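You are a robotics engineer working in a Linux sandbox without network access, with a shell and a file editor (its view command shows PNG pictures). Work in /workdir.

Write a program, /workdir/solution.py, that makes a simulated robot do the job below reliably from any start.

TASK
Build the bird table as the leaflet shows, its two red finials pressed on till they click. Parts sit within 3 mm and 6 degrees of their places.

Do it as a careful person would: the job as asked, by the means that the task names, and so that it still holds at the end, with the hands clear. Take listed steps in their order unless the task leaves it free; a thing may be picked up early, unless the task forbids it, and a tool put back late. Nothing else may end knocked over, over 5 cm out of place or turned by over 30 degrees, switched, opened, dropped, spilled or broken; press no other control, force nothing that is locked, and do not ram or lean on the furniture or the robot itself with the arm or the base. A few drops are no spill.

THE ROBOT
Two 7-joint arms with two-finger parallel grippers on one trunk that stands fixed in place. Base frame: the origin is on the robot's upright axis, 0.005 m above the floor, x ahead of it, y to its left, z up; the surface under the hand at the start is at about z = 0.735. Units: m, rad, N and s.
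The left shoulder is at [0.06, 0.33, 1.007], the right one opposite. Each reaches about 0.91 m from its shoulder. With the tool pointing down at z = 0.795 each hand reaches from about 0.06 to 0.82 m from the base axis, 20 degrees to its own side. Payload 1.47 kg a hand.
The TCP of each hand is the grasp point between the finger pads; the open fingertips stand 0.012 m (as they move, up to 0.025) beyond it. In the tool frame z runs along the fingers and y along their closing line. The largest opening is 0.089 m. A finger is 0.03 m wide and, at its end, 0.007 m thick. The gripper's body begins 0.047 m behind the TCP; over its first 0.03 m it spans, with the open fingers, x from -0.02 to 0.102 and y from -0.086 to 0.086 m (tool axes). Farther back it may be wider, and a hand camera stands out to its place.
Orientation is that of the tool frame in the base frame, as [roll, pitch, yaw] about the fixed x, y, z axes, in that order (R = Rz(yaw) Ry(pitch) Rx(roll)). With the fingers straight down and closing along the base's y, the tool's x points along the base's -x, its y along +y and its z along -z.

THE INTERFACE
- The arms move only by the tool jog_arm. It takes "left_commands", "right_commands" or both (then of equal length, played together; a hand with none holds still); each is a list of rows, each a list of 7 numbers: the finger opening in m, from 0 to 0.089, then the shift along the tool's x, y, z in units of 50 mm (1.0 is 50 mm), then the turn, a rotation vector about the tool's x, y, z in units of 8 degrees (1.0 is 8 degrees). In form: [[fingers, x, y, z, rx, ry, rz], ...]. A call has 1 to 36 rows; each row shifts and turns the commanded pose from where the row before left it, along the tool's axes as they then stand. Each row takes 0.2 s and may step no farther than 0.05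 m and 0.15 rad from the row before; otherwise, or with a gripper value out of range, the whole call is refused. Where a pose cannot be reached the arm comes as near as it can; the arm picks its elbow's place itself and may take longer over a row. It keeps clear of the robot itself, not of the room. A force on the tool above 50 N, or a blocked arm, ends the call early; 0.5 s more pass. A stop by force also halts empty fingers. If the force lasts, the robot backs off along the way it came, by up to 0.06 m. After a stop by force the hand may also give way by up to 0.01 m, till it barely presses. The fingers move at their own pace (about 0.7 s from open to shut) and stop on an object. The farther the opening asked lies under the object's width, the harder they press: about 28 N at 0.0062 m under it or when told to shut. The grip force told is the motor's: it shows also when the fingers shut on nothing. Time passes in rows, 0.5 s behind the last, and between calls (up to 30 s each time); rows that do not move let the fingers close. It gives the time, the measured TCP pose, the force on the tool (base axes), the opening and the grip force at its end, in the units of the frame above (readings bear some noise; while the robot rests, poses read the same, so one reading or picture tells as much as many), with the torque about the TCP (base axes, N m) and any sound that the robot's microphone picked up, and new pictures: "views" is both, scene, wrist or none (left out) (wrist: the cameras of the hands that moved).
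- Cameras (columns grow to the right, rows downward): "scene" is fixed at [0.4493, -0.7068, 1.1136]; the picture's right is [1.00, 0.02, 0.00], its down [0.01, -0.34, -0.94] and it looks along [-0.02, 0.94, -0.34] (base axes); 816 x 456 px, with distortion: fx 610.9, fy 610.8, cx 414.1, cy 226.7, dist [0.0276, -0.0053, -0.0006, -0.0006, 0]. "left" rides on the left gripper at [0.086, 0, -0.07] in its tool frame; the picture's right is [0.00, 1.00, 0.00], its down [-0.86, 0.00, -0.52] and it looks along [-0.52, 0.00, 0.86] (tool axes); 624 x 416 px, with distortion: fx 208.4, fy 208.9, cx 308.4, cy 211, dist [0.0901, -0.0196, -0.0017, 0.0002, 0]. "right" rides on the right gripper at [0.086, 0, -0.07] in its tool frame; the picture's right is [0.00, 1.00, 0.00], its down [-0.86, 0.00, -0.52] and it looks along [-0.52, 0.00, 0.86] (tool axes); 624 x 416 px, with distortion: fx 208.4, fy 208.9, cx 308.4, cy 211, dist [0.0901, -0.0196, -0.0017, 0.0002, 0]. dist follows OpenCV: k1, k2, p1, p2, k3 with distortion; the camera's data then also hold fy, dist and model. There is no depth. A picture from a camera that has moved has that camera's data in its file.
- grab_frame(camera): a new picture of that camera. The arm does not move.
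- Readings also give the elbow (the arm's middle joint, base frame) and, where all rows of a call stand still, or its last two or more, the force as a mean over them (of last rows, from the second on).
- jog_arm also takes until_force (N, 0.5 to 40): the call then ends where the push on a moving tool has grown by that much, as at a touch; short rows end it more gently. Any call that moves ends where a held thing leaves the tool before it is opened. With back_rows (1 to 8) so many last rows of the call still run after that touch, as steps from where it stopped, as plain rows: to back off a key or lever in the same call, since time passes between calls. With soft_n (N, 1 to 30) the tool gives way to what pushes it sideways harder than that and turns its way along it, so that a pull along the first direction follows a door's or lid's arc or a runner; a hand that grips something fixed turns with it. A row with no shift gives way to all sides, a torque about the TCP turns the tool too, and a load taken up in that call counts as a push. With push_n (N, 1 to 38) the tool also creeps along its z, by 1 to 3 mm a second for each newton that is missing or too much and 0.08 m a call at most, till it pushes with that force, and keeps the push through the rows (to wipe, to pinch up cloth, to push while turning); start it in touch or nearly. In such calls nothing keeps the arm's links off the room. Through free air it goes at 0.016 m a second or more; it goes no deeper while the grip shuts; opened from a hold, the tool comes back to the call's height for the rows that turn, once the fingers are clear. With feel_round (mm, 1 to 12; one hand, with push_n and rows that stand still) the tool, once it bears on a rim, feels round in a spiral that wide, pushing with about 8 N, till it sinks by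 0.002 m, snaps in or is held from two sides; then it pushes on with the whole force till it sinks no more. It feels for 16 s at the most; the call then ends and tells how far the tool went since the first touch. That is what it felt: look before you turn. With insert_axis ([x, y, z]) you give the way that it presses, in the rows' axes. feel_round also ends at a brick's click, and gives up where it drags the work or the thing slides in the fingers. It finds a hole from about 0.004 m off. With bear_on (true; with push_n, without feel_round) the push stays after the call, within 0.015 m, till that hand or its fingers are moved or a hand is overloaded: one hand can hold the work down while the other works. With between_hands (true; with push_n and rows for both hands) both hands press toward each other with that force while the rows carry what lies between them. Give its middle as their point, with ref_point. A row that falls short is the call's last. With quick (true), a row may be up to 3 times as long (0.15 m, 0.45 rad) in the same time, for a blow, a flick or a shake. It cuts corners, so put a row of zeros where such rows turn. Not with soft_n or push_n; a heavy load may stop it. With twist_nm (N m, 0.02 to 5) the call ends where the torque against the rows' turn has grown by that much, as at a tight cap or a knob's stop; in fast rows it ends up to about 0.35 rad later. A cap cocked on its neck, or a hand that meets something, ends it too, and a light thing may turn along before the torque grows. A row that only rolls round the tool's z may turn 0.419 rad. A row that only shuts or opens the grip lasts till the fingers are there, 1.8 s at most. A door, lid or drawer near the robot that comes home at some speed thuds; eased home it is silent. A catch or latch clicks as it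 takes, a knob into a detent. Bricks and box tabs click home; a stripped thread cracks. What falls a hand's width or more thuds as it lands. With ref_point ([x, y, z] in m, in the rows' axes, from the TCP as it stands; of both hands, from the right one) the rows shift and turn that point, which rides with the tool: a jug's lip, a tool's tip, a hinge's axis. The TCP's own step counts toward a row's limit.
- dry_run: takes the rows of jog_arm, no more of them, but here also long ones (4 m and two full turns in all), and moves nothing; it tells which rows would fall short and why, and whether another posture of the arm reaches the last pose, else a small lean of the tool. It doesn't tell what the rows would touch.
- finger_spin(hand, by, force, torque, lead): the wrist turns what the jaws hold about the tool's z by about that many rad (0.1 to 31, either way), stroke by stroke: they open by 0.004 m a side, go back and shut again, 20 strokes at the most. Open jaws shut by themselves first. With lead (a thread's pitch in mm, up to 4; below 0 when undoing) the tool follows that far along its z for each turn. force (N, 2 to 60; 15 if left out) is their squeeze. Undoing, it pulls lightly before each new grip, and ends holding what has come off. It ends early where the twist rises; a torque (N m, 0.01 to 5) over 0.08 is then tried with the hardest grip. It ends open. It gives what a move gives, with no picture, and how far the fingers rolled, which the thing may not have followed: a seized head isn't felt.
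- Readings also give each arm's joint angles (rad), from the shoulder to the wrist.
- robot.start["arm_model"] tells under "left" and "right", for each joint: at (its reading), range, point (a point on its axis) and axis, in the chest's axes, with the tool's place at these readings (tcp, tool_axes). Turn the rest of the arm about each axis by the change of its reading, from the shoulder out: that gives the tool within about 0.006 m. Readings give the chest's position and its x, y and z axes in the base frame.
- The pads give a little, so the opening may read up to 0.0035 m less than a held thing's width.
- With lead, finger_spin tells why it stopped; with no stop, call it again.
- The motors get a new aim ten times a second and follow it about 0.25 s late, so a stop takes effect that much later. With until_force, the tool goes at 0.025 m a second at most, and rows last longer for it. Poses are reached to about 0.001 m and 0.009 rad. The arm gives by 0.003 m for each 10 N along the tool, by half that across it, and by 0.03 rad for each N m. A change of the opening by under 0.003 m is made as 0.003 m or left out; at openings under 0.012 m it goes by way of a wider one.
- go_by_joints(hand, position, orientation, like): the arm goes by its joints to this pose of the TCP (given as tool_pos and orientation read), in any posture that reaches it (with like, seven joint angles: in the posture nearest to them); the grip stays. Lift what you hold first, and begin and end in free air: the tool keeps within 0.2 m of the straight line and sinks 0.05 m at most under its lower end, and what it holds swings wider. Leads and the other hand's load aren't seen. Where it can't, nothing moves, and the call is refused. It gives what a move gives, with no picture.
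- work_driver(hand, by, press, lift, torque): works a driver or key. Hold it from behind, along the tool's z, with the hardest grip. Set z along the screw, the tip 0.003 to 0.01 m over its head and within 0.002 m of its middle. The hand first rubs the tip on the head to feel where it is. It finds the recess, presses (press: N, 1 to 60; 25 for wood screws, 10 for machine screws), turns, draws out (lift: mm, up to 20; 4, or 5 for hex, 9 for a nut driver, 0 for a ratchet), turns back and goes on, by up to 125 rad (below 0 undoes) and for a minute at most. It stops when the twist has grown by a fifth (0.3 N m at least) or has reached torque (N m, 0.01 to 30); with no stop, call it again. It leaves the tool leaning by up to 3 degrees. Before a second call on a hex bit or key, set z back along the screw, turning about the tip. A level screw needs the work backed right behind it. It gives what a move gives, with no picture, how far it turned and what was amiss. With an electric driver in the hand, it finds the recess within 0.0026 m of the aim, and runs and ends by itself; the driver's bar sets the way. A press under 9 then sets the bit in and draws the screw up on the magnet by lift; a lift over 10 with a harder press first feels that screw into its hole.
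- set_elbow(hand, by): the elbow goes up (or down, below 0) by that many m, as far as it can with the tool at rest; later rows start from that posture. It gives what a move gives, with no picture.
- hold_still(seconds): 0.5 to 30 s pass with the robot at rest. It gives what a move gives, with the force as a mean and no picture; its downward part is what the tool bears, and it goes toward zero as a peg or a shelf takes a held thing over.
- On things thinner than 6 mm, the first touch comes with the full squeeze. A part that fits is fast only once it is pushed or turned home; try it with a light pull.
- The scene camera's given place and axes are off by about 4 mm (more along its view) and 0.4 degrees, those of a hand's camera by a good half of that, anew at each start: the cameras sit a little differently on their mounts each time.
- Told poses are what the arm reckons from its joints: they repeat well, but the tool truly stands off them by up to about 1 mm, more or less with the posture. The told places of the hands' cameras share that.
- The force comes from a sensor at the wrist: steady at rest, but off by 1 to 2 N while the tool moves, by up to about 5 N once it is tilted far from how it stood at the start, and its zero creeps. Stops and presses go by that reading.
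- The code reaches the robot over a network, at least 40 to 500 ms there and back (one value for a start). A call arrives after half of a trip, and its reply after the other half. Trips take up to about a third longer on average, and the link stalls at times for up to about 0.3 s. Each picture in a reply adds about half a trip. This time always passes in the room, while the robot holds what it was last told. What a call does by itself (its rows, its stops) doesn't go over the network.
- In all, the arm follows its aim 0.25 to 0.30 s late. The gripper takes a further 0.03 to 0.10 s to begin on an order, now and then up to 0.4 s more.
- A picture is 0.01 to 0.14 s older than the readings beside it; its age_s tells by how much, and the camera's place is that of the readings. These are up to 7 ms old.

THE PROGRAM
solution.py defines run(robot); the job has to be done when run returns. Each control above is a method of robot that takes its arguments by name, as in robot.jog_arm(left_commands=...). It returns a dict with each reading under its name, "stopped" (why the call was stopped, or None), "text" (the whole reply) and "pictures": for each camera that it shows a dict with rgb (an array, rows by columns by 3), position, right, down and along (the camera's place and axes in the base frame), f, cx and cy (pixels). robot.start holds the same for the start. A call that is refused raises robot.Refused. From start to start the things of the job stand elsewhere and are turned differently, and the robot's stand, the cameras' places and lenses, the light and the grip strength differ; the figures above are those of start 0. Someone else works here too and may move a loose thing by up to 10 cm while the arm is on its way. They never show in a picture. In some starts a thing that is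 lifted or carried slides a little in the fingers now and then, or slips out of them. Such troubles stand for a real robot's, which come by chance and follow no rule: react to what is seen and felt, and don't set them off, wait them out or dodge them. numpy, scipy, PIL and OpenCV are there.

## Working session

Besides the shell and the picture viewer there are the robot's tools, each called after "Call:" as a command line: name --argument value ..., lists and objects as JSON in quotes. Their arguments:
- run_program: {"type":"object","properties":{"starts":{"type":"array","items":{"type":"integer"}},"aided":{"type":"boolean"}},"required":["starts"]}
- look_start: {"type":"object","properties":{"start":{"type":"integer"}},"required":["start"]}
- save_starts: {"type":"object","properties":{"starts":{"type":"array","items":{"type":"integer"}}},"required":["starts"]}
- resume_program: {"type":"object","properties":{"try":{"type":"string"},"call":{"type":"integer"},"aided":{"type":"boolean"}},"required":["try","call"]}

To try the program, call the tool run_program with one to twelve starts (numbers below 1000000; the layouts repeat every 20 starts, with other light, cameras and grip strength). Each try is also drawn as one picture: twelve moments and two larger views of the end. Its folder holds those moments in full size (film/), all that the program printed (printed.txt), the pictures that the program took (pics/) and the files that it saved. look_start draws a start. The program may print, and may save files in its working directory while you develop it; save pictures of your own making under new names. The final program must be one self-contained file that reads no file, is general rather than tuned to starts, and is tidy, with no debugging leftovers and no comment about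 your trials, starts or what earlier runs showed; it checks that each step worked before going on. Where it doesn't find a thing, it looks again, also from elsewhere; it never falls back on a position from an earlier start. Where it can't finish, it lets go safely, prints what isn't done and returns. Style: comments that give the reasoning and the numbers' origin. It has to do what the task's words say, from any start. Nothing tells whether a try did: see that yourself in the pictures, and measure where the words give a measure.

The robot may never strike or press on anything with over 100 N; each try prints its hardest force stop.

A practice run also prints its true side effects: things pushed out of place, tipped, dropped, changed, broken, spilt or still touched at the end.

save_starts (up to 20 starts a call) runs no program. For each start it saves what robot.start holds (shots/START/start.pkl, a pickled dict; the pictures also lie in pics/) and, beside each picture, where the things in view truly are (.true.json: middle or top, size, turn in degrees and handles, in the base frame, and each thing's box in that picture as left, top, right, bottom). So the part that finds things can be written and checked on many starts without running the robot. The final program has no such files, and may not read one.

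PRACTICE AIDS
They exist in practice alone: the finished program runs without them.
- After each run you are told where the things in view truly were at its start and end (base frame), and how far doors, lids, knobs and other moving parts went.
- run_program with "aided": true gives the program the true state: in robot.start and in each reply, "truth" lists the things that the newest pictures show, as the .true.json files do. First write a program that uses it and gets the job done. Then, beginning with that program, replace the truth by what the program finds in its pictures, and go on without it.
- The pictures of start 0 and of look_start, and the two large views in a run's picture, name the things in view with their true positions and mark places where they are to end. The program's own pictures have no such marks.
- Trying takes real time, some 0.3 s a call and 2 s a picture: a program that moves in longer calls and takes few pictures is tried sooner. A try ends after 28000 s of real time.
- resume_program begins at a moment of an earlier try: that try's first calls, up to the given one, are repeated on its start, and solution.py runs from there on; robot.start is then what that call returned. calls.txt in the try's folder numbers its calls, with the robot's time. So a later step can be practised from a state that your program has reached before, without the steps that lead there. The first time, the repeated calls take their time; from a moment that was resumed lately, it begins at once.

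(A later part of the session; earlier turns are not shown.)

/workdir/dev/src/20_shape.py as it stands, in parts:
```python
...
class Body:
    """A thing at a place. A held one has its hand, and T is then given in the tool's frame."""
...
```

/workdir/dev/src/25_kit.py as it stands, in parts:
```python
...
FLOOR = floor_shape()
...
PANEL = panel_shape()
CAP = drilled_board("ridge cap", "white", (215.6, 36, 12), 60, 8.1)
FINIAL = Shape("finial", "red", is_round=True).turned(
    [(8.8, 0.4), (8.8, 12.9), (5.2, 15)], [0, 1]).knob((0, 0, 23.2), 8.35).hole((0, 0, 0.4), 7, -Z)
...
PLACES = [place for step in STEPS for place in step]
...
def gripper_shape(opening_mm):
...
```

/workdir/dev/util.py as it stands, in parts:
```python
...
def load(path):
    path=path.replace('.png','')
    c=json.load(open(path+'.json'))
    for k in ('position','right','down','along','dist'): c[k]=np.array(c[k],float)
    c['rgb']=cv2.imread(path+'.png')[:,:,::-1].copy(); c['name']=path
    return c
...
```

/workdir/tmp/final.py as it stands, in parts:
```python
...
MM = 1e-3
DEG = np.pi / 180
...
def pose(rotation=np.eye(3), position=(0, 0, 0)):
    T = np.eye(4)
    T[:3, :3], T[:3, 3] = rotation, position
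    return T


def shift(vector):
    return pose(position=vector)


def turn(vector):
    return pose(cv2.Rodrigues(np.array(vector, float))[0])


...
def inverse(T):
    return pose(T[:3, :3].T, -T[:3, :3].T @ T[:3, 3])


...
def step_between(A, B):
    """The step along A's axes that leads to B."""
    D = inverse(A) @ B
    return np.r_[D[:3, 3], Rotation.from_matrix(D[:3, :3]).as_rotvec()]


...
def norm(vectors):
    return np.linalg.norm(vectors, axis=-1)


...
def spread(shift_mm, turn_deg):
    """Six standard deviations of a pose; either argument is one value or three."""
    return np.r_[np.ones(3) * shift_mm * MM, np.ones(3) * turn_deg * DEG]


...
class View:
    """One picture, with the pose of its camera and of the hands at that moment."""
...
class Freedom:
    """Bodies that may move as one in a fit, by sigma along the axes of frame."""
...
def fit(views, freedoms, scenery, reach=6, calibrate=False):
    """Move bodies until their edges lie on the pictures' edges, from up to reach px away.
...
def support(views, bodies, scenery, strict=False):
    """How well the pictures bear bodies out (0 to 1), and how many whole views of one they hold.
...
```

Call:
run_program --starts '[147,148,149,150,151,152,153,154,155,156,158,159]'

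```text
start 147: the program ran to its end; ended at 1313 s after 744 calls; force stops 0; side effects: none; picture: runs/036_start147/film.png
truly, at the start (base frame, m): bird table floor middle [0.537, 0.089, 0.749], turned -165.0 degrees; long rim slat middle [0.382, -0.192, 0.766], turned -82.0 degrees; short rim slat middle [0.402, -0.328, 0.766], turned -82.0 degrees; long rim slat middle [0.425, -0.186, 0.766], turned -82.0 degrees; short rim slat middle [0.468, -0.329, 0.766], turned 98.0 degrees; blue seed dish middle [0.53, -0.373, 0.765], turned -55.0 degrees; apple peg middle [0.591, -0.356, 0.788], turned -82.0 degrees; turned post middle [0.384, 0.215, 0.817], turned -72.0 degrees; turned post middle [0.45, 0.237, 0.817], turned -72.0 degrees; turned post middle [0.517, 0.259, 0.817], turned -72.0 degrees; turned post middle [0.583, 0.281, 0.817], turned -72.0 degrees; wall plate beam middle [0.572, -0.197, 0.759], turned -82.0 degrees; bird table gable middle [0.471, -0.189, 0.773], turned 8.0 degrees; green roof panel middle [0.338, 0.402, 0.761], turned -68.0 degrees; wall plate beam middle [0.621, -0.19, 0.759], turned -82.0 degrees; bird table gable middle [0.52, -0.182, 0.773], turned 8.0 degrees
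truly, at the end (base frame, m): bird table floor middle [0.537, 0.089, 0.749], turned -164.0 degrees; long rim slat middle [0.554, 0.027, 0.765], turned 16.0 degrees; short rim slat middle [0.623, 0.112, 0.765], turned 106.0 degrees; long rim slat middle [0.52, 0.15, 0.765], turned -164.0 degrees; short rim slat middle [0.452, 0.065, 0.765], turned -74.0 degrees; blue seed dish middle [0.566, 0.096, 0.766], turned 131.0 degrees; apple peg middle [0.501, 0.079, 0.781], turned -42.0 degrees; turned post middle [0.6, 0.163, 0.809], turned -74.0 degrees; turned post middle [0.629, 0.057, 0.809], turned -75.0 degrees; turned post middle [0.475, 0.014, 0.809], turned -104.0 degrees; turned post middle [0.446, 0.12, 0.809], turned -99.0 degrees; wall plate beam middle [0.552, 0.036, 0.856], turned -165.0 degrees; bird table gable middle [0.615, 0.11, 0.886], turned 16.0 degrees; green roof panel middle [0.523, 0.141, 0.894], turned -165.0 degrees; wall plate beam middle [0.523, 0.142, 0.856], turned 15.0 degrees; bird table gable middle [0.46, 0.067, 0.886], turned -165.0 degrees
Looking again: the wall plate slipped out of the fingers.
Looking again: the roof panel slipped out of the fingers.
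The bird table is built, and both finials have clicked.

start 148: the program ran to its end; ended at 1428 s after 699 calls; force stops 0; side effects: none; picture: runs/036_start148/film.png
truly, at the start (base frame, m): bird table floor middle [0.655, 0.054, 0.742], turned 19.0 degrees; long rim slat middle [0.373, -0.114, 0.759], turned -104.0 degrees; short rim slat middle [0.341, -0.247, 0.759], turned -104.0 degrees; long rim slat middle [0.415, -0.124, 0.759], turned -104.0 degrees; short rim slat middle [0.383, -0.257, 0.759], turned -104.0 degrees; blue seed dish middle [0.44, -0.312, 0.757], turned -104.0 degrees; apple peg middle [0.506, -0.343, 0.78], turned -104.0 degrees; turned post middle [0.527, 0.268, 0.81], turned -100.0 degrees; turned post middle [0.596, 0.255, 0.81], turned -100.0 degrees; turned post middle [0.664, 0.242, 0.81], turned -100.0 degrees; turned post middle [0.733, 0.23, 0.81], turned -100.0 degrees; wall plate beam middle [0.547, -0.188, 0.752], turned -104.0 degrees; bird table gable middle [0.454, -0.163, 0.765], turned -23.0 degrees; green roof panel middle [0.564, 0.424, 0.754], turned -100.0 degrees; wall plate beam middle [0.596, -0.2, 0.752], turned -104.0 degrees; bird table gable middle [0.505, -0.155, 0.765], turned -14.0 degrees
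truly, at the end (base frame, m): bird table floor middle [0.655, 0.057, 0.742], turned 19.0 degrees; long rim slat middle [0.677, -0.004, 0.758], turned 19.0 degrees; short rim slat middle [0.572, 0.027, 0.758], turned 109.0 degrees; long rim slat middle [0.635, 0.117, 0.758], turned -161.0 degrees; short rim slat middle [0.74, 0.086, 0.758], turned -71.0 degrees; blue seed dish middle [0.627, 0.047, 0.758], turned 1.0 degrees; apple peg middle [0.691, 0.069, 0.773], turned -155.0 degrees; turned post middle [0.598, -0.022, 0.802], turned -127.0 degrees; turned post middle [0.713, 0.135, 0.802], turned 158.0 degrees; turned post middle [0.749, 0.031, 0.802], turned 8.0 degrees; turned post middle [0.562, 0.082, 0.802], turned -22.0 degrees; wall plate beam middle [0.674, 0.005, 0.848], turned -161.0 degrees; bird table gable middle [0.731, 0.083, 0.878], turned -161.0 degrees; green roof panel middle [0.674, 0.005, 0.886], turned 19.0 degrees; wall plate beam middle [0.637, 0.109, 0.848], turned -161.0 degrees; bird table gable middle [0.58, 0.03, 0.878], turned -161.0 degrees
Looking again: the fingers missed the finial.
The bird table is built, and both finials have clicked.

start 149: the program ran to its end; ended at 931 s after 576 calls; force stops 0; side effects: none; picture: runs/036_start149/film.png
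truly, at the start (base frame, m): bird table floor middle [0.616, 0.059, 0.75], turned 30.0 degrees; long rim slat middle [0.424, -0.169, 0.767], turned -90.0 degrees; short rim slat middle [0.425, -0.306, 0.767], turned -90.0 degrees; long rim slat middle [0.467, -0.169, 0.767], turned -90.0 degrees; short rim slat middle [0.468, -0.306, 0.767], turned -90.0 degrees; blue seed dish middle [0.523, -0.349, 0.765], turned -2.0 degrees; apple peg middle [0.608, -0.36, 0.789], turned -90.0 degrees; turned post middle [0.456, 0.222, 0.818], turned -86.0 degrees; turned post middle [0.526, 0.227, 0.818], turned -86.0 degrees; turned post middle [0.596, 0.232, 0.818], turned -86.0 degrees; turned post middle [0.666, 0.236, 0.818], turned -86.0 degrees; wall plate beam middle [0.611, -0.2, 0.76], turned -90.0 degrees; bird table gable middle [0.512, -0.179, 0.774], turned 0.0 degrees; green roof panel middle [0.453, 0.383, 0.762], turned -86.0 degrees; wall plate beam middle [0.661, -0.2, 0.76], turned -90.0 degrees; bird table gable middle [0.555, -0.206, 0.774], turned 10.0 degrees
truly, at the end (base frame, m): bird table floor middle [0.616, 0.059, 0.75], turned 30.0 degrees; long rim slat middle [0.584, 0.114, 0.766], turned -150.0 degrees; long rim slat middle [0.648, 0.003, 0.766], turned 30.0 degrees; short rim slat middle [0.539, 0.015, 0.766], turned 120.0 degrees; blue seed dish middle [0.591, 0.044, 0.766], turned -53.0 degrees; apple peg middle [0.649, 0.078, 0.782], turned -175.0 degrees; turned post middle [0.658, 0.147, 0.81], turned 172.0 degrees; turned post middle [0.574, -0.029, 0.81], turned -104.0 degrees; turned post middle [0.519, 0.067, 0.81], turned -14.0 degrees; wall plate beam middle [0.644, 0.011, 0.857], turned 30.0 degrees; bird table gable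 middle [0.547, 0.019, 0.887], turned -150.0 degrees; green roof panel middle [0.644, 0.012, 0.894], turned 30.0 degrees; wall plate beam middle [0.589, 0.107, 0.857], turned 30.0 degrees; bird table gable middle [0.685, 0.099, 0.887], turned 30.0 degrees; green roof panel middle [0.588, 0.106, 0.894], turned -150.0 degrees; ridge beam middle [0.616, 0.059, 0.913], turned 30.0 degrees
The bird table is built, and both finials have clicked.

start 150: the program ran to its end; ended at 1561 s after 744 calls; force stops 0; side effects: none; picture: runs/036_start150/film.png
truly, at the start (base frame, m): bird table floor middle [0.657, 0.235, 0.74], turned -172.0 degrees; long rim slat middle [0.449, -0.03, 0.757], turned -83.0 degrees; short rim slat middle [0.465, -0.166, 0.757], turned -83.0 degrees; long rim slat middle [0.491, -0.025, 0.757], turned -83.0 degrees; short rim slat middle [0.508, -0.161, 0.757], turned -83.0 degrees; blue seed dish middle [0.591, -0.213, 0.756], turned -62.0 degrees; apple peg middle [0.653, -0.199, 0.779], turned -83.0 degrees; turned post middle [0.447, 0.36, 0.808], turned -84.0 degrees; turned post middle [0.517, 0.368, 0.808], turned -84.0 degrees; turned post middle [0.587, 0.375, 0.808], turned -84.0 degrees; turned post middle [0.656, 0.382, 0.808], turned -84.0 degrees; wall plate beam middle [0.638, -0.04, 0.75], turned -83.0 degrees; bird table gable middle [0.537, -0.03, 0.764], turned 7.0 degrees; green roof panel middle [0.439, 0.52, 0.752], turned -84.0 degrees; wall plate beam middle [0.688, -0.034, 0.75], turned -83.0 degrees; bird table gable middle [0.587, -0.024, 0.764], turned 7.0 degrees
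truly, at the end (base frame, m): bird table floor middle [0.658, 0.237, 0.74], turned -170.0 degrees; long rim slat middle [0.669, 0.173, 0.756], turned -170.0 degrees; short rim slat middle [0.57, 0.222, 0.756], turned 100.0 degrees; long rim slat middle [0.647, 0.3, 0.756], turned -170.0 degrees; short rim slat middle [0.746, 0.252, 0.756], turned -80.0 degrees; blue seed dish middle [0.688, 0.241, 0.757], turned -115.0 degrees; apple peg middle [0.62, 0.23, 0.772], turned -82.0 degrees; turned post middle [0.588, 0.169, 0.8], turned -104.0 degrees; turned post middle [0.746, 0.196, 0.8], turned 22.0 degrees; turned post middle [0.57, 0.277, 0.8], turned -84.0 degrees; turned post middle [0.727, 0.304, 0.8], turned -84.0 degrees; wall plate beam middle [0.667, 0.182, 0.847], turned 10.0 degrees; bird table gable middle [0.736, 0.25, 0.877], turned 10.0 degrees; green roof panel middle [0.667, 0.182, 0.885], turned 10.0 degrees; wall plate beam middle [0.648, 0.291, 0.847], turned -170.0 degrees; bird table gable middle [0.579, 0.223, 0.877], turned -170.0 degrees
Looking again: the long slat slipped out of the fingers.
Looking again: the long slat slipped out of the fingers.
Looking again: the left arm fell short.
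The bird table is built, and both finials have clicked.

start 151: the program ran to its end; ended at 1378 s after 715 calls; force stops 0; side effects: none; picture: runs/036_start151/film.png
truly, at the start (base frame, m): bird table floor middle [0.599, 0.115, 0.758], turned 85.0 degrees; long rim slat middle [0.423, -0.127, 0.775], turned -86.0 degrees; short rim slat middle [0.433, -0.263, 0.775], turned -86.0 degrees; long rim slat middle [0.466, -0.123, 0.775], turned -86.0 degrees; short rim slat middle [0.476, -0.26, 0.775], turned -86.0 degrees; blue seed dish middle [0.547, -0.295, 0.774], turned -86.0 degrees; apple peg middle [0.62, -0.304, 0.797], turned -86.0 degrees; turned post middle [0.413, 0.281, 0.826], turned -83.0 degrees; turned post middle [0.483, 0.289, 0.826], turned -83.0 degrees; turned post middle [0.552, 0.298, 0.826], turned -83.0 degrees; turned post middle [0.622, 0.307, 0.826], turned -83.0 degrees; wall plate beam middle [0.612, -0.145, 0.768], turned -86.0 degrees; bird table gable middle [0.512, -0.13, 0.782], turned 4.0 degrees; green roof panel middle [0.401, 0.44, 0.77], turned -83.0 degrees; wall plate beam middle [0.662, -0.141, 0.768], turned -86.0 degrees; bird table gable middle [0.561, -0.126, 0.782], turned 4.0 degrees
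truly, at the end (base frame, m): bird table floor middle [0.599, 0.115, 0.758], turned 85.0 degrees; long rim slat middle [0.535, 0.121, 0.774], turned -95.0 degrees; short rim slat middle [0.591, 0.027, 0.774], turned 175.0 degrees; long rim slat middle [0.663, 0.109, 0.774], turned 85.0 degrees; short rim slat middle [0.607, 0.203, 0.774], turned 175.0 degrees; blue seed dish middle [0.597, 0.086, 0.775], turned 150.0 degrees; apple peg middle [0.603, 0.153, 0.79], turned -68.0 degrees; turned post middle [0.552, 0.199, 0.818], turned -129.0 degrees; turned post middle [0.537, 0.04, 0.818], turned -104.0 degrees; turned post middle [0.661, 0.189, 0.818], turned -92.0 degrees; wall plate beam middle [0.654, 0.11, 0.865], turned -95.0 degrees; bird table gable middle [0.592, 0.035, 0.895], turned 85.0 degrees; green roof panel middle [0.654, 0.11, 0.903], turned 85.0 degrees; wall plate beam middle [0.545, 0.119, 0.865], turned -95.0 degrees; bird table gable middle [0.607, 0.194, 0.895], turned 85.0 degrees; green roof panel middle [0.545, 0.12, 0.903], turned -95.0 degrees
Looking again: the roof panel slipped out of the fingers.
Looking again: the left arm fell short.
The bird table is built, and both finials have clicked.

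start 152: the program ran to its end; ended at 1440 s after 732 calls; force stops 0; side effects: none; picture: runs/036_start152/film.png
truly, at the start (base frame, m): bird table floor middle [0.573, 0.258, 0.752], turned 79.0 degrees; long rim slat middle [0.356, 0.009, 0.769], turned -82.0 degrees; short rim slat middle [0.376, -0.127, 0.769], turned -82.0 degrees; long rim slat middle [0.399, 0.015, 0.769], turned -82.0 degrees; short rim slat middle [0.438, -0.088, 0.769], turned -174.0 degrees; blue seed dish middle [0.501, -0.168, 0.767], turned -14.0 degrees; apple peg middle [0.565, -0.155, 0.79], turned -82.0 degrees; turned post middle [0.325, 0.384, 0.82], turned -82.0 degrees; turned post middle [0.394, 0.394, 0.82], turned -82.0 degrees; turned post middle [0.463, 0.404, 0.82], turned -82.0 degrees; turned post middle [0.533, 0.414, 0.82], turned -82.0 degrees; wall plate beam middle [0.546, 0.004, 0.762], turned -82.0 degrees; bird table gable middle [0.445, 0.011, 0.776], turned 8.0 degrees; green roof panel middle [0.31, 0.543, 0.764], turned -82.0 degrees; wall plate beam middle [0.596, 0.011, 0.762], turned -82.0 degrees; bird table gable middle [0.494, 0.019, 0.776], turned 8.0 degrees
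truly, at the end (base frame, m): bird table floor middle [0.575, 0.257, 0.752], turned 79.0 degrees; long rim slat middle [0.512, 0.269, 0.768], turned -101.0 degrees; short rim slat middle [0.591, 0.344, 0.768], turned -11.0 degrees; long rim slat middle [0.638, 0.245, 0.768], turned 79.0 degrees; short rim slat middle [0.558, 0.169, 0.768], turned -11.0 degrees; blue seed dish middle [0.57, 0.227, 0.768], turned -163.0 degrees; turned post middle [0.506, 0.188, 0.812], turned 75.0 degrees; turned post middle [0.644, 0.325, 0.812], turned 164.0 degrees; turned post middle [0.536, 0.345, 0.812], turned -136.0 degrees; turned post middle [0.614, 0.168, 0.812], turned 179.0 degrees; wall plate beam middle [0.629, 0.246, 0.859], turned 79.0 degrees; bird table gable middle [0.56, 0.178, 0.888], turned 79.0 degrees; green roof panel middle [0.521, 0.266, 0.896], turned -101.0 degrees; wall plate beam middle [0.521, 0.267, 0.859], turned -101.0 degrees; bird table gable middle [0.59, 0.335, 0.888], turned 79.0 degrees; green roof panel middle [0.629, 0.246, 0.896], turned 79.0 degrees
Looking again: the fingers missed the seed dish.
Looking again: the seed dish has slid in the fingers.
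Looking again: the finial has been moved.
The bird table is built, and both finials have clicked.

start 153: the program ran to its end; ended at 1589 s after 872 calls; force stops 0; side effects: none; picture: runs/036_start153/film.png
truly, at the start (base frame, m): bird table floor middle [0.576, 0.302, 0.739], turned 8.0 degrees; long rim slat middle [0.369, 0.04, 0.756], turned -79.0 degrees; short rim slat middle [0.413, -0.099, 0.756], turned 107.0 degrees; long rim slat middle [0.411, 0.049, 0.756], turned -79.0 degrees; short rim slat middle [0.437, -0.086, 0.756], turned -79.0 degrees; blue seed dish middle [0.519, -0.097, 0.754], turned -48.0 degrees; apple peg middle [0.585, -0.113, 0.778], turned -79.0 degrees; turned post middle [0.34, 0.434, 0.807], turned -76.0 degrees; turned post middle [0.408, 0.452, 0.807], turned -76.0 degrees; turned post middle [0.476, 0.469, 0.807], turned -76.0 degrees; turned post middle [0.544, 0.486, 0.807], turned -76.0 degrees; wall plate beam middle [0.558, 0.045, 0.749], turned -79.0 degrees; bird table gable middle [0.457, 0.047, 0.763], turned 11.0 degrees; green roof panel middle [0.299, 0.596, 0.751], turned 101.0 degrees; wall plate beam middle [0.607, 0.054, 0.749], turned -79.0 degrees; bird table gable middle [0.506, 0.057, 0.763], turned 11.0 degrees
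truly, at the end (base frame, m): bird table floor middle [0.577, 0.301, 0.739], turned 8.0 degrees; long rim slat middle [0.568, 0.365, 0.755], turned 9.0 degrees; short rim slat middle [0.489, 0.288, 0.755], turned -82.0 degrees; long rim slat middle [0.586, 0.238, 0.755], turned 8.0 degrees; short rim slat middle [0.665, 0.314, 0.755], turned -82.0 degrees; blue seed dish middle [0.548, 0.297, 0.755], turned -6.0 degrees; apple peg middle [0.615, 0.307, 0.771], turned -42.0 degrees; turned post middle [0.49, 0.344, 0.799], turned 107.0 degrees; turned post middle [0.648, 0.367, 0.799], turned 28.0 degrees; turned post middle [0.664, 0.258, 0.799], turned -89.0 degrees; turned post middle [0.506, 0.235, 0.799], turned -83.0 degrees; wall plate beam middle [0.569, 0.355, 0.846], turned 8.0 degrees; bird table gable middle [0.499, 0.289, 0.876], turned -172.0 degrees; green roof panel middle [0.57, 0.355, 0.883], turned -172.0 degrees; wall plate beam middle [0.586, 0.247, 0.846], turned 8.0 degrees; bird table gable middle [0.657, 0.313, 0.876], turned 8.0 degrees
Looking again: the finial slipped out of the fingers.
Looking again: the finial has been moved.
Looking again: the fingers met something by the finial.
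Looking again: the fingers met something by the finial.
Looking again: the finial has slid in the fingers.
Looking again: the fingers missed the finial.
The bird table is built, and both finials have clicked.

start 154: the program ran to its end; ended at 1521 s after 712 calls; force stops 0; side effects: none; picture: runs/036_start154/film.png
truly, at the start (base frame, m): bird table floor middle [0.592, -0.011, 0.75], turned 31.0 degrees; long rim slat middle [0.378, -0.211, 0.767], turned -95.0 degrees; short rim slat middle [0.366, -0.347, 0.767], turned -95.0 degrees; long rim slat middle [0.421, -0.214, 0.767], turned -95.0 degrees; short rim slat middle [0.409, -0.351, 0.767], turned -95.0 degrees; blue seed dish middle [0.474, -0.415, 0.765], turned 38.0 degrees; apple peg middle [0.544, -0.418, 0.788], turned -95.0 degrees; turned post middle [0.438, 0.194, 0.818], turned -92.0 degrees; turned post middle [0.508, 0.191, 0.818], turned -92.0 degrees; turned post middle [0.578, 0.188, 0.818], turned -92.0 degrees; turned post middle [0.648, 0.185, 0.818], turned -92.0 degrees; wall plate beam middle [0.562, -0.259, 0.76], turned -95.0 degrees; bird table gable middle [0.465, -0.228, 0.773], turned -5.0 degrees; green roof panel middle [0.453, 0.354, 0.762], turned -92.0 degrees; wall plate beam middle [0.612, -0.263, 0.76], turned -95.0 degrees; bird table gable middle [0.515, -0.233, 0.773], turned -5.0 degrees
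truly, at the end (base frame, m): bird table floor middle [0.594, -0.013, 0.75], turned 31.0 degrees; long rim slat middle [0.56, 0.042, 0.766], turned -149.0 degrees; short rim slat middle [0.67, 0.034, 0.766], turned -58.0 degrees; long rim slat middle [0.627, -0.067, 0.766], turned 31.0 degrees; short rim slat middle [0.518, -0.058, 0.766], turned 121.0 degrees; blue seed dish middle [0.568, -0.027, 0.766], turned -170.0 degrees; apple peg middle [0.627, 0.007, 0.781], turned 109.0 degrees; turned post middle [0.634, 0.076, 0.81], turned -140.0 degrees; turned post middle [0.554, -0.101, 0.81], turned 43.0 degrees; turned post middle [0.497, -0.007, 0.81], turned 92.0 degrees; turned post middle [0.691, -0.018, 0.81], turned 156.0 degrees; wall plate beam middle [0.566, 0.034, 0.856], turned -149.0 degrees; bird table gable middle [0.663, 0.029, 0.886], turned 31.0 degrees; green roof panel middle [0.623, -0.059, 0.894], turned 31.0 degrees; wall plate beam middle [0.623, -0.06, 0.856], turned 31.0 degrees; bird table gable middle [0.526, -0.054, 0.886], turned -149.0 degrees
The bird table is built, and both finials have clicked.

start 155: the program ran to its end; ended at 1013 s after 633 calls; force stops 0; side effects: none; picture: runs/036_start155/film.png
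truly, at the start (base frame, m): bird table floor middle [0.51, 0.325, 0.751], turned -171.0 degrees; long rim slat middle [0.34, 0.071, 0.768], turned -76.0 degrees; short rim slat middle [0.374, -0.062, 0.768], turned -76.0 degrees; long rim slat middle [0.382, 0.082, 0.768], turned -76.0 degrees; short rim slat middle [0.428, -0.022, 0.768], turned 179.0 degrees; blue seed dish middle [0.491, -0.073, 0.767], turned -76.0 degrees; apple peg middle [0.565, -0.07, 0.79], turned -76.0 degrees; turned post middle [0.312, 0.47, 0.819], turned -73.0 degrees; turned post middle [0.379, 0.49, 0.819], turned -73.0 degrees; turned post middle [0.446, 0.51, 0.819], turned -73.0 degrees; turned post middle [0.513, 0.53, 0.819], turned -73.0 degrees; wall plate beam middle [0.529, 0.086, 0.761], turned -76.0 degrees; bird table gable middle [0.428, 0.083, 0.775], turned 14.0 degrees; green roof panel middle [0.274, 0.625, 0.763], turned -73.0 degrees; wall plate beam middle [0.578, 0.098, 0.761], turned -76.0 degrees; bird table gable middle [0.476, 0.095, 0.775], turned 14.0 degrees
truly, at the end (base frame, m): bird table floor middle [0.511, 0.325, 0.751], turned -171.0 degrees; long rim slat middle [0.501, 0.388, 0.767], turned 9.0 degrees; short rim slat middle [0.599, 0.338, 0.767], turned -81.0 degrees; long rim slat middle [0.521, 0.261, 0.767], turned 9.0 degrees; short rim slat middle [0.423, 0.311, 0.767], turned -81.0 degrees; blue seed dish middle [0.541, 0.329, 0.768], turned 64.0 degrees; apple peg middle [0.474, 0.319, 0.783], turned -78.0 degrees; turned post middle [0.424, 0.367, 0.811], turned 35.0 degrees; turned post middle [0.441, 0.258, 0.811], turned -56.0 degrees; turned post middle [0.582, 0.391, 0.811], turned -144.0 degrees; turned post middle [0.599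, 0.283, 0.811], turned -65.0 degrees; wall plate beam middle [0.503, 0.379, 0.858], turned -171.0 degrees; bird table gable middle [0.432, 0.312, 0.888], turned -171.0 degrees; green roof panel middle [0.503, 0.379, 0.896], turned -171.0 degrees; wall plate beam middle [0.52, 0.27, 0.858], turned 9.0 degrees; bird table gable middle [0.59, 0.337, 0.888], turned 9.0 degrees
The bird table is built, and both finials have clicked.

start 156: the program ran to its end; ended at 1559 s after 697 calls; force stops 0; side effects: none; picture: runs/036_start156/film.png
truly, at the start (base frame, m): bird table floor middle [0.514, 0.201, 0.741], turned 37.0 degrees; long rim slat middle [0.337, -0.035, 0.758], turned -93.0 degrees; short rim slat middle [0.331, -0.172, 0.758], turned -93.0 degrees; long rim slat middle [0.38, -0.037, 0.758], turned -93.0 degrees; short rim slat middle [0.374, -0.174, 0.758], turned -93.0 degrees; blue seed dish middle [0.44, -0.217, 0.757], turned -93.0 degrees; apple peg middle [0.511, -0.235, 0.78], turned -93.0 degrees; turned post middle [0.384, 0.396, 0.809], turned -89.0 degrees; turned post middle [0.454, 0.397, 0.809], turned -89.0 degrees; turned post middle [0.524, 0.398, 0.809], turned -89.0 degrees; turned post middle [0.594, 0.4, 0.809], turned -89.0 degrees; wall plate beam middle [0.523, -0.075, 0.751], turned -93.0 degrees; bird table gable middle [0.425, -0.049, 0.765], turned -3.0 degrees; green roof panel middle [0.389, 0.556, 0.753], turned -89.0 degrees; wall plate beam middle [0.573, -0.078, 0.751], turned -93.0 degrees; bird table gable middle [0.475, -0.051, 0.765], turned -3.0 degrees
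truly, at the end (base frame, m): bird table floor middle [0.516, 0.202, 0.741], turned 39.0 degrees; long rim slat middle [0.476, 0.252, 0.757], turned -141.0 degrees; short rim slat middle [0.586, 0.257, 0.757], turned -51.0 degrees; long rim slat middle [0.556, 0.152, 0.757], turned 39.0 degrees; short rim slat middle [0.447, 0.147, 0.757], turned -51.0 degrees; blue seed dish middle [0.492, 0.183, 0.758], turned 129.0 degrees; apple peg middle [0.546, 0.226, 0.773], turned 150.0 degrees; turned post middle [0.419, 0.195, 0.801], turned 21.0 degrees; turned post middle [0.544, 0.295, 0.801], turned -101.0 degrees; turned post middle [0.613, 0.209, 0.801], turned -123.0 degrees; turned post middle [0.488, 0.109, 0.801], turned -129.0 degrees; bird table gable middle [0.454, 0.152, 0.878], turned 39.0 degrees; green roof panel middle [0.551, 0.159, 0.886], turned 39.0 degrees; wall plate beam middle [0.482, 0.245, 0.848], turned -141.0 degrees; bird table gable middle [0.579, 0.252, 0.878], turned 39.0 degrees; green roof panel middle [0.483, 0.245, 0.886], turned -141.0 degrees
Looking again: the long slat slipped out of the fingers.
The bird table is built, and both finials have clicked.

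start 158: the program ran to its end; ended at 1099 s after 613 calls; force stops 0; side effects: none; picture: runs/036_start158/film.png
truly, at the start (base frame, m): bird table floor middle [0.516, 0.15, 0.753], turned 147.0 degrees; long rim slat middle [0.321, -0.099, 0.77], turned -89.0 degrees; short rim slat middle [0.324, -0.236, 0.77], turned -89.0 degrees; long rim slat middle [0.364, -0.098, 0.77], turned -89.0 degrees; short rim slat middle [0.367, -0.235, 0.77], turned -89.0 degrees; blue seed dish middle [0.436, -0.274, 0.769], turned -89.0 degrees; apple peg middle [0.509, -0.287, 0.792], turned -89.0 degrees; turned post middle [0.384, 0.357, 0.821], turned -95.0 degrees; turned post middle [0.454, 0.351, 0.821], turned -95.0 degrees; turned post middle [0.523, 0.345, 0.821], turned -95.0 degrees; turned post middle [0.593, 0.339, 0.821], turned -95.0 degrees; wall plate beam middle [0.509, -0.127, 0.763], turned -89.0 degrees; bird table gable middle [0.41, -0.107, 0.777], turned 1.0 degrees; green roof panel middle [0.406, 0.516, 0.765], turned -95.0 degrees; wall plate beam middle [0.559, -0.126, 0.763], turned -89.0 degrees; bird table gable middle [0.463, -0.071, 0.777], turned -179.0 degrees
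truly, at the end (base frame, m): bird table floor middle [0.517, 0.15, 0.753], turned 147.0 degrees; long rim slat middle [0.483, 0.096, 0.769], turned -33.0 degrees; short rim slat middle [0.443, 0.198, 0.769], turned 57.0 degrees; long rim slat middle [0.552, 0.204, 0.769], turned -33.0 degrees; short rim slat middle [0.592, 0.102, 0.769], turned -123.0 degrees; blue seed dish middle [0.542, 0.134, 0.77], turned 107.0 degrees; apple peg middle [0.485, 0.171, 0.785], turned -156.0 degrees; turned post middle [0.42, 0.147, 0.813], turned 33.0 degrees; turned post middle [0.555, 0.061, 0.813], turned -33.0 degrees; turned post middle [0.615, 0.153, 0.813], turned -89.0 degrees; turned post middle [0.48, 0.239, 0.813], turned -112.0 degrees; wall plate beam middle [0.548, 0.196, 0.86], turned -33.0 degrees; bird table gable middle [0.585, 0.107, 0.89], turned -32.0 degrees; green roof panel middle [0.547, 0.196, 0.898], turned 148.0 degrees; wall plate beam middle [0.488, 0.104, 0.86], turned -32.0 degrees; bird table gable middle [0.45, 0.193, 0.89], turned -32.0 degrees
The bird table is built, and both finials have clicked.

start 159: the program ran to its end; ended at 1380 s after 717 calls; force stops 0; side effects: none; picture: runs/036_start159/film.png
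truly, at the start (base frame, m): bird table floor middle [0.643, 0.196, 0.739], turned 115.0 degrees; long rim slat middle [0.453, -0.07, 0.756], turned -77.0 degrees; short rim slat middle [0.484, -0.204, 0.756], turned -77.0 degrees; long rim slat middle [0.495, -0.061, 0.756], turned -77.0 degrees; short rim slat middle [0.526, -0.194, 0.756], turned -77.0 degrees; blue seed dish middle [0.596, -0.226, 0.755], turned -72.0 degrees; apple peg middle [0.674, -0.216, 0.778], turned -77.0 degrees; turned post middle [0.386, 0.317, 0.807], turned -77.0 degrees; turned post middle [0.454, 0.332, 0.807], turned -77.0 degrees; turned post middle [0.523, 0.348, 0.807], turned -77.0 degrees; turned post middle [0.591, 0.364, 0.807], turned -77.0 degrees; wall plate beam middle [0.642, -0.059, 0.749], turned -77.0 degrees; bird table gable middle [0.523, -0.028, 0.763], turned 17.0 degrees; green roof panel middle [0.358, 0.474, 0.751], turned -77.0 degrees; wall plate beam middle [0.691, -0.048, 0.749], turned -77.0 degrees; bird table gable middle [0.589, -0.049, 0.763], turned 13.0 degrees
truly, at the end (base frame, m): bird table floor middle [0.644, 0.196, 0.739], turned 116.0 degrees; long rim slat middle [0.586, 0.168, 0.755], turned 116.0 degrees; short rim slat middle [0.682, 0.115, 0.755], turned -154.0 degrees; long rim slat middle [0.701, 0.223, 0.755], turned 116.0 degrees; short rim slat middle [0.605, 0.276, 0.755], turned -154.0 degrees; blue seed dish middle [0.658, 0.169, 0.756], turned -120.0 degrees; apple peg middle [0.627, 0.23, 0.771], turned -54.0 degrees; turned post middle [0.56, 0.244, 0.799], turned 53.0 degrees; turned post middle [0.629, 0.099, 0.799], turned -86.0 degrees; turned post middle [0.728, 0.147, 0.799], turned 163.0 degrees; turned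 post middle [0.659, 0.292, 0.799], turned -120.0 degrees; wall plate beam middle [0.694, 0.219, 0.846], turned 115.0 degrees; bird table gable middle [0.61, 0.268, 0.876], turned 116.0 degrees; green roof panel middle [0.595, 0.172, 0.884], turned -64.0 degrees; wall plate beam middle [0.594, 0.171, 0.846], turned 115.0 degrees; bird table gable middle [0.678, 0.123, 0.876], turned -65.0 degrees
Looking again: the short slat slipped out of the fingers.
Looking again: the long slat has been moved.
Looking again: the post slipped out of the fingers.
Looking again: the wall plate slipped out of the fingers.
The bird table is built, and both finials have clicked.
```

```bash
cd /workdir/dev; cat ends.py; python ends.py 036; ls ../runs/036_start153; head -5 ../runs/036_start153/calls.txt; for d in ../runs/036*; do echo $d $(grep -c -i -E "snap|click" $d/calls.txt); done
```

```text
# ends.py run : last wrist picture of each try (+ measured offsets of roof parts when dumps exist)
import os; os.environ['OPENBLAS_NUM_THREADS']='1'
from off import *
ims=[]
for d in sorted(glob.glob(f'/workdir/runs/{sys.argv[1]}_*')):
    P=sorted(glob.glob(d+'/pics/*.png'),key=lambda p:int(os.path.basename(p).split('_')[0])); name=os.path.basename(d)
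    ims.append(label(cv2.imread(P[int(sys.argv[2]) if len(sys.argv)>2 else -2])[60:360,112:512,::-1].copy(),name[9:]))
    if os.path.exists(d+'/bench20.pkl'):
        R=records(name); b=loadbench(name,'bench20'); n0=pickle.load(open(d+'/bench20.pkl','rb'))['n']
        V=[viewat(R,b,i) for i in range(n0+1,len(R)) if R[i][0]=='grab_frame']
        fit(V,[Freedom(b.built,spread((3,3,.1),(.03,.03,2)))],b.bodies,6); out=''
        for x in b.well_lit:
            y=Body(x.shape,x.T); o=[z for z in b.bodies if z is not x]; fit(V,[Freedom([y],spread(3,2))],o,5)
            out+=f' | {x.shape.name[-5:]} {((y.centre-x.centre)/MM).round(1)} {support(V,[y],o)[0]:.1f}'
        print(name[9:],len(V),'clicks',sum('snap' in str(r[2].get('heard')) or 'click' in str(r[2].get('heard')) for r in R if isinstance(r[2],dict)),' '.join(out.split()))
save('a',sheet(ims,4))
calls.txt
film
film.png
pics
printed.txt
solution.py
1 0.1 s grab_frame
2 0.3 s grab_frame
3 0.5 s grab_frame
4 3.3 s go_by_joints
5 6.0 s go_by_joints
../runs/036_start147 0
../runs/036_start148 0
../runs/036_start149 0
../runs/036_start150 0
../runs/036_start151 0
../runs/036_start152 0
../runs/036_start153 0
../runs/036_start154 0
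../runs/036_start155 0
../runs/036_start156 0
../runs/036_start158 0
../runs/036_start159 0
```

View /workdir/tmp/a.png

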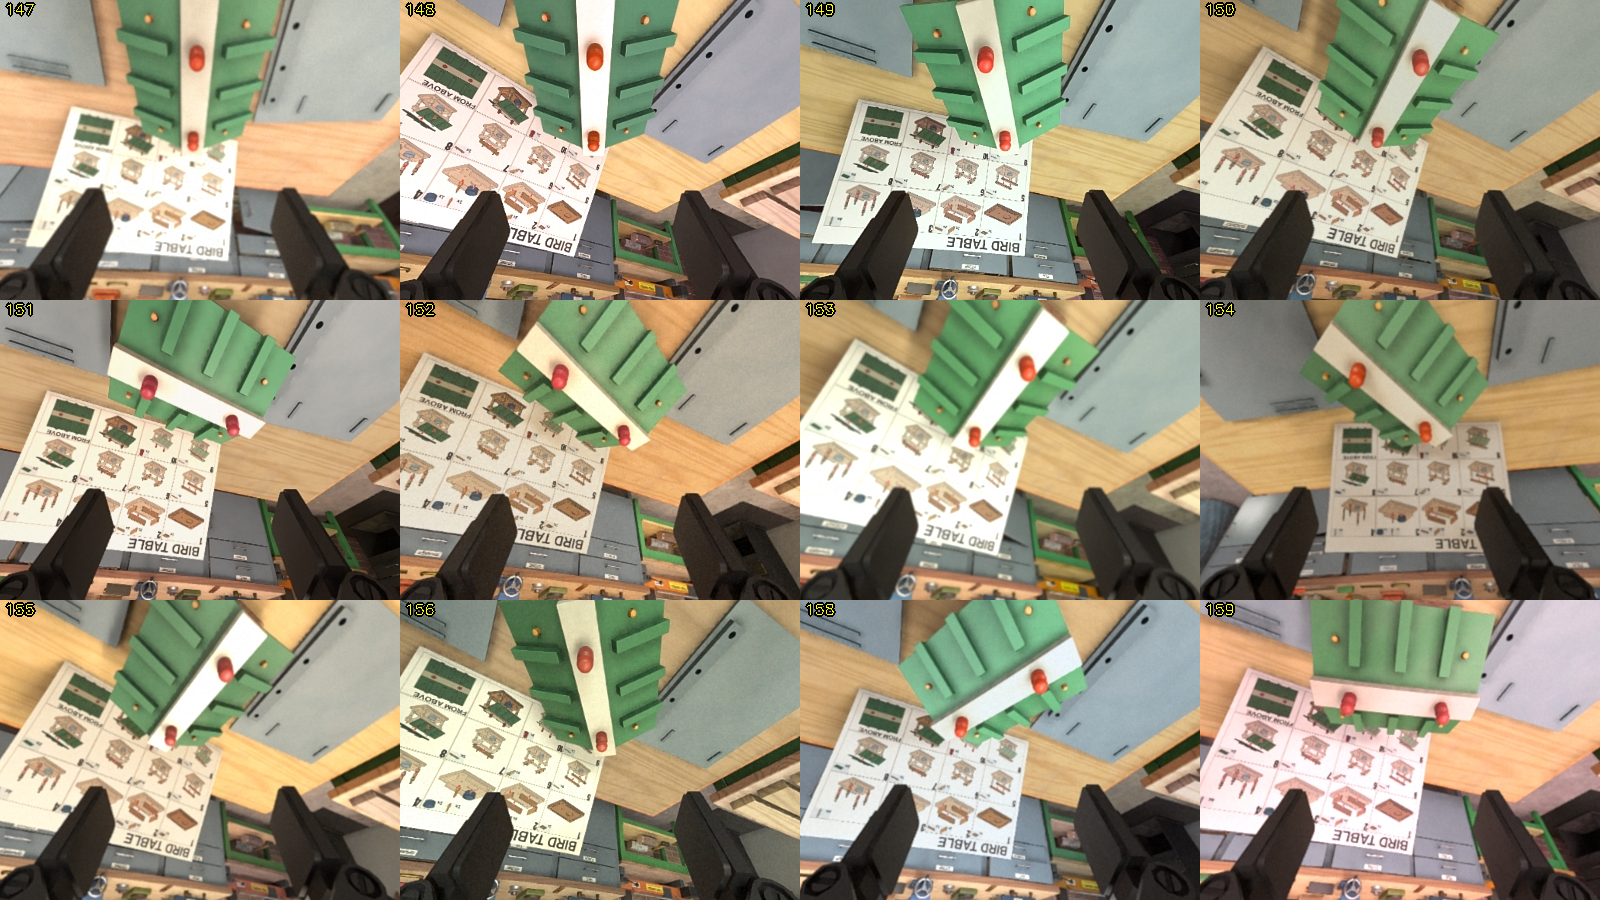

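```bash
cd /workdir/dev; ls ../runs/036_start153/pics | sort -n | tail -10; cat $(ls ../runs/036_start153/pics/*.json | tail -1) | head -c 900
```

```text
912_left.json
912_left.png
924_left.json
924_left.png
926_left.json
926_left.png
928_left.json
928_left.png
930_left.json
930_left.png
{"position": [0.5183, 0.3695, 1.1883], "right": [-0.7437, -0.6685, 0.0017], "down": [-0.667, 0.7419, -0.0685], "along": [0.0446, -0.052, -0.9977], "f": 208.4, "cx": 308.4, "cy": 211.0, "fy": 208.9, "dist": [0.0901, -0.0196, -0.0017, 0.0002, 0], "model": "radial", "age_s": 0.024}
```

View /workdir/runs/036_start153/film.png

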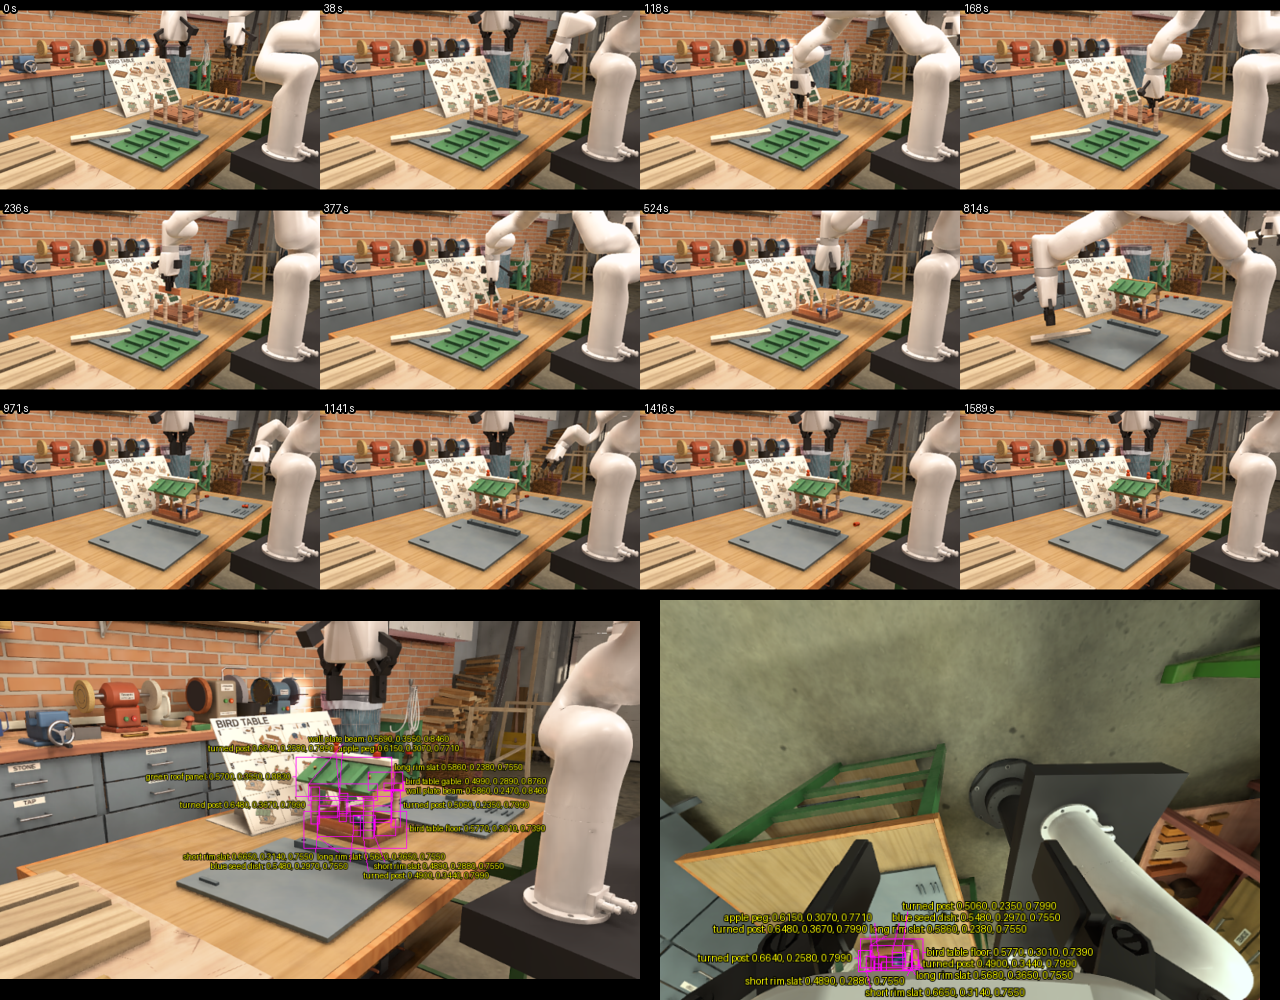

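```bash
cd /workdir/dev; cat > meas.py <<'E'
# meas.py run "start x y z yaw;..." : roof part offsets from last four pictures, frame pinned to the true floor pose
import os; os.environ['OPENBLAS_NUM_THREADS']='1'
from off import *
for item in sys.argv[2].split(';'):
    s,x,y,z,yaw=item.split(); d=f'/workdir/runs/{sys.argv[1]}_start{s}'
    P=sorted(glob.glob(d+'/pics/*.png'),key=lambda p:int(os.path.basename(p).split('_')[0]))[-4:]
    mount=np.zeros(6); V=[]
    for p in P:
        pic=json.load(open(p[:-3]+'json')); pic['rgb']=cv2.imread(p)[:,:,::-1].copy()
        v=View(pic,mount,{},[])
        cam=pose(Rotation.from_matrix(np.array([[0,1,0],[-.857,0,-.515],[-.515,0,.857]]).T).as_matrix(),(0.086,0,-0.07))
        v.grippers=[Body(gripper_shape(89),v.told@inverse(cam))]; V.append(v)
    F=shift((float(x),float(y),float(z)-.009))@turn(Z*float(yaw)*DEG)
    built=[Body(FLOOR,F)]+[Body(p.shape,F@p.T) for p in PLACES]
    fit(V,[Freedom(built,spread(.4,(.02,.02,.4)))],built,8,True); fit(V,[Freedom(built,spread(.2,(.02,.02,.2)))],built,3,True)
    out=''
    for b in built:
        if b.shape not in (PANEL,CAP,FINIAL): continue
        t=Body(b.shape,b.T); o=[q for q in built if q is not b]; fit(V,[Freedom([t],spread(3,4))],o,5)
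        st=step_between(b.T,t.T); ang=norm(st[3:5] if b.shape.is_round else st[3:])/DEG
        out+=f' | {b.shape.name[-5:]} {norm(t.centre-b.centre)/MM:.1f}mm dz{(t.centre-b.centre)[2]/MM:+.1f} {ang:.1f}deg s{support(V,[t],o)[0]:.1f}'
    print(s,out)
E
python meas.py 036 "147 .537 .089 .749 -164;148 .655 .057 .742 19;149 .616 .059 .75 30;150 .658 .237 .74 -170;151 .599 .115 .758 85;152 .575 .257 .752 79;153 .577 .301 .739 8;154 .594 -.013 .75 31;155 .511 .325 .751 -171;156 .516 .202 .741 39;158 .517 .15 .753 147;159 .644 .196 .739 116"
```

```text
147  | panel 0.8mm dz-0.7 0.4deg s0.7 | panel 0.3mm dz-0.3 0.4deg s0.6 | e cap 0.3mm dz+0.2 2.3deg s0.7 | inial 1.0mm dz+1.0 1.6deg s0.8 | inial 1.1mm dz+1.0 2.0deg s0.7
148  | panel 0.3mm dz-0.3 0.4deg s0.7 | panel 0.6mm dz-0.5 0.2deg s0.8 | e cap 0.5mm dz-0.3 0.8deg s0.8 | inial 0.7mm dz+0.6 0.2deg s0.8 | inial 0.6mm dz+0.5 0.8deg s0.8
149  | panel 0.3mm dz-0.2 0.2deg s0.8 | panel 0.6mm dz-0.5 0.3deg s0.8 | e cap 0.5mm dz-0.3 1.6deg s0.8 | inial 0.5mm dz+0.4 0.4deg s0.8 | inial 0.5mm dz+0.5 0.8deg s0.8
150  | panel 0.9mm dz-0.6 0.3deg s0.7 | panel 0.4mm dz-0.4 0.4deg s0.7 | e cap 0.4mm dz-0.1 1.3deg s0.7 | inial 0.9mm dz+0.8 0.4deg s0.8 | inial 0.7mm dz+0.7 0.8deg s0.8
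151  | panel 0.6mm dz-0.4 0.2deg s0.7 | panel 0.4mm dz-0.2 0.2deg s0.8 | e cap 0.8mm dz-0.5 3.4deg s0.8 | inial 0.8mm dz+0.7 0.4deg s0.8 | inial 0.8mm dz+0.7 0.4deg s0.8
152  | panel 0.2mm dz-0.2 0.1deg s0.7 | panel 0.4mm dz-0.2 0.3deg s0.7 | e cap 1.2mm dz-0.6 4.2deg s0.8 | inial 0.4mm dz+0.4 0.7deg s0.7 | inial 0.7mm dz+0.7 0.8deg s0.8
153  | panel 0.4mm dz-0.4 0.4deg s0.6 | panel 0.6mm dz-0.6 0.2deg s0.7 | e cap 0.2mm dz+0.1 0.3deg s0.7 | inial 0.7mm dz+0.7 2.2deg s0.7 | inial 0.7mm dz+0.7 0.9deg s0.7
154  | panel 0.7mm dz-0.6 0.6deg s0.6 | panel 0.6mm dz-0.5 0.1deg s0.7 | e cap 0.7mm dz-0.0 0.2deg s0.7 | inial 0.4mm dz+0.3 1.3deg s0.8 | inial 0.9mm dz+0.8 0.5deg s0.7
155  | panel 0.2mm dz-0.2 0.2deg s0.7 | panel 0.6mm dz-0.6 0.2deg s0.7 | e cap 0.2mm dz-0.0 0.2deg s0.8 | inial 0.4mm dz+0.4 0.6deg s0.7 | inial 0.6mm dz+0.6 1.6deg s0.7
156  | panel 0.2mm dz-0.2 0.5deg s0.6 | panel 0.5mm dz-0.4 0.3deg s0.7 | e cap 0.5mm dz-0.4 0.7deg s0.8 | inial 0.6mm dz+0.6 0.7deg s0.7 | inial 0.6mm dz+0.6 0.7deg s0.8
158  | panel 0.5mm dz-0.5 0.3deg s0.7 | panel 0.6mm dz-0.6 0.2deg s0.7 | e cap 0.2mm dz+0.1 0.6deg s0.7 | inial 0.7mm dz+0.7 0.9deg s0.8 | inial 0.8mm dz+0.8 1.5deg s0.8
159  | panel 0.4mm dz-0.3 0.3deg s0.6 | panel 0.6mm dz-0.5 0.4deg s0.7 | e cap 0.7mm dz-0.2 2.1deg s0.8 | inial 0.7mm dz+0.6 1.2deg s0.8 | inial 0.8mm dz+0.7 1.3deg s0.8
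```

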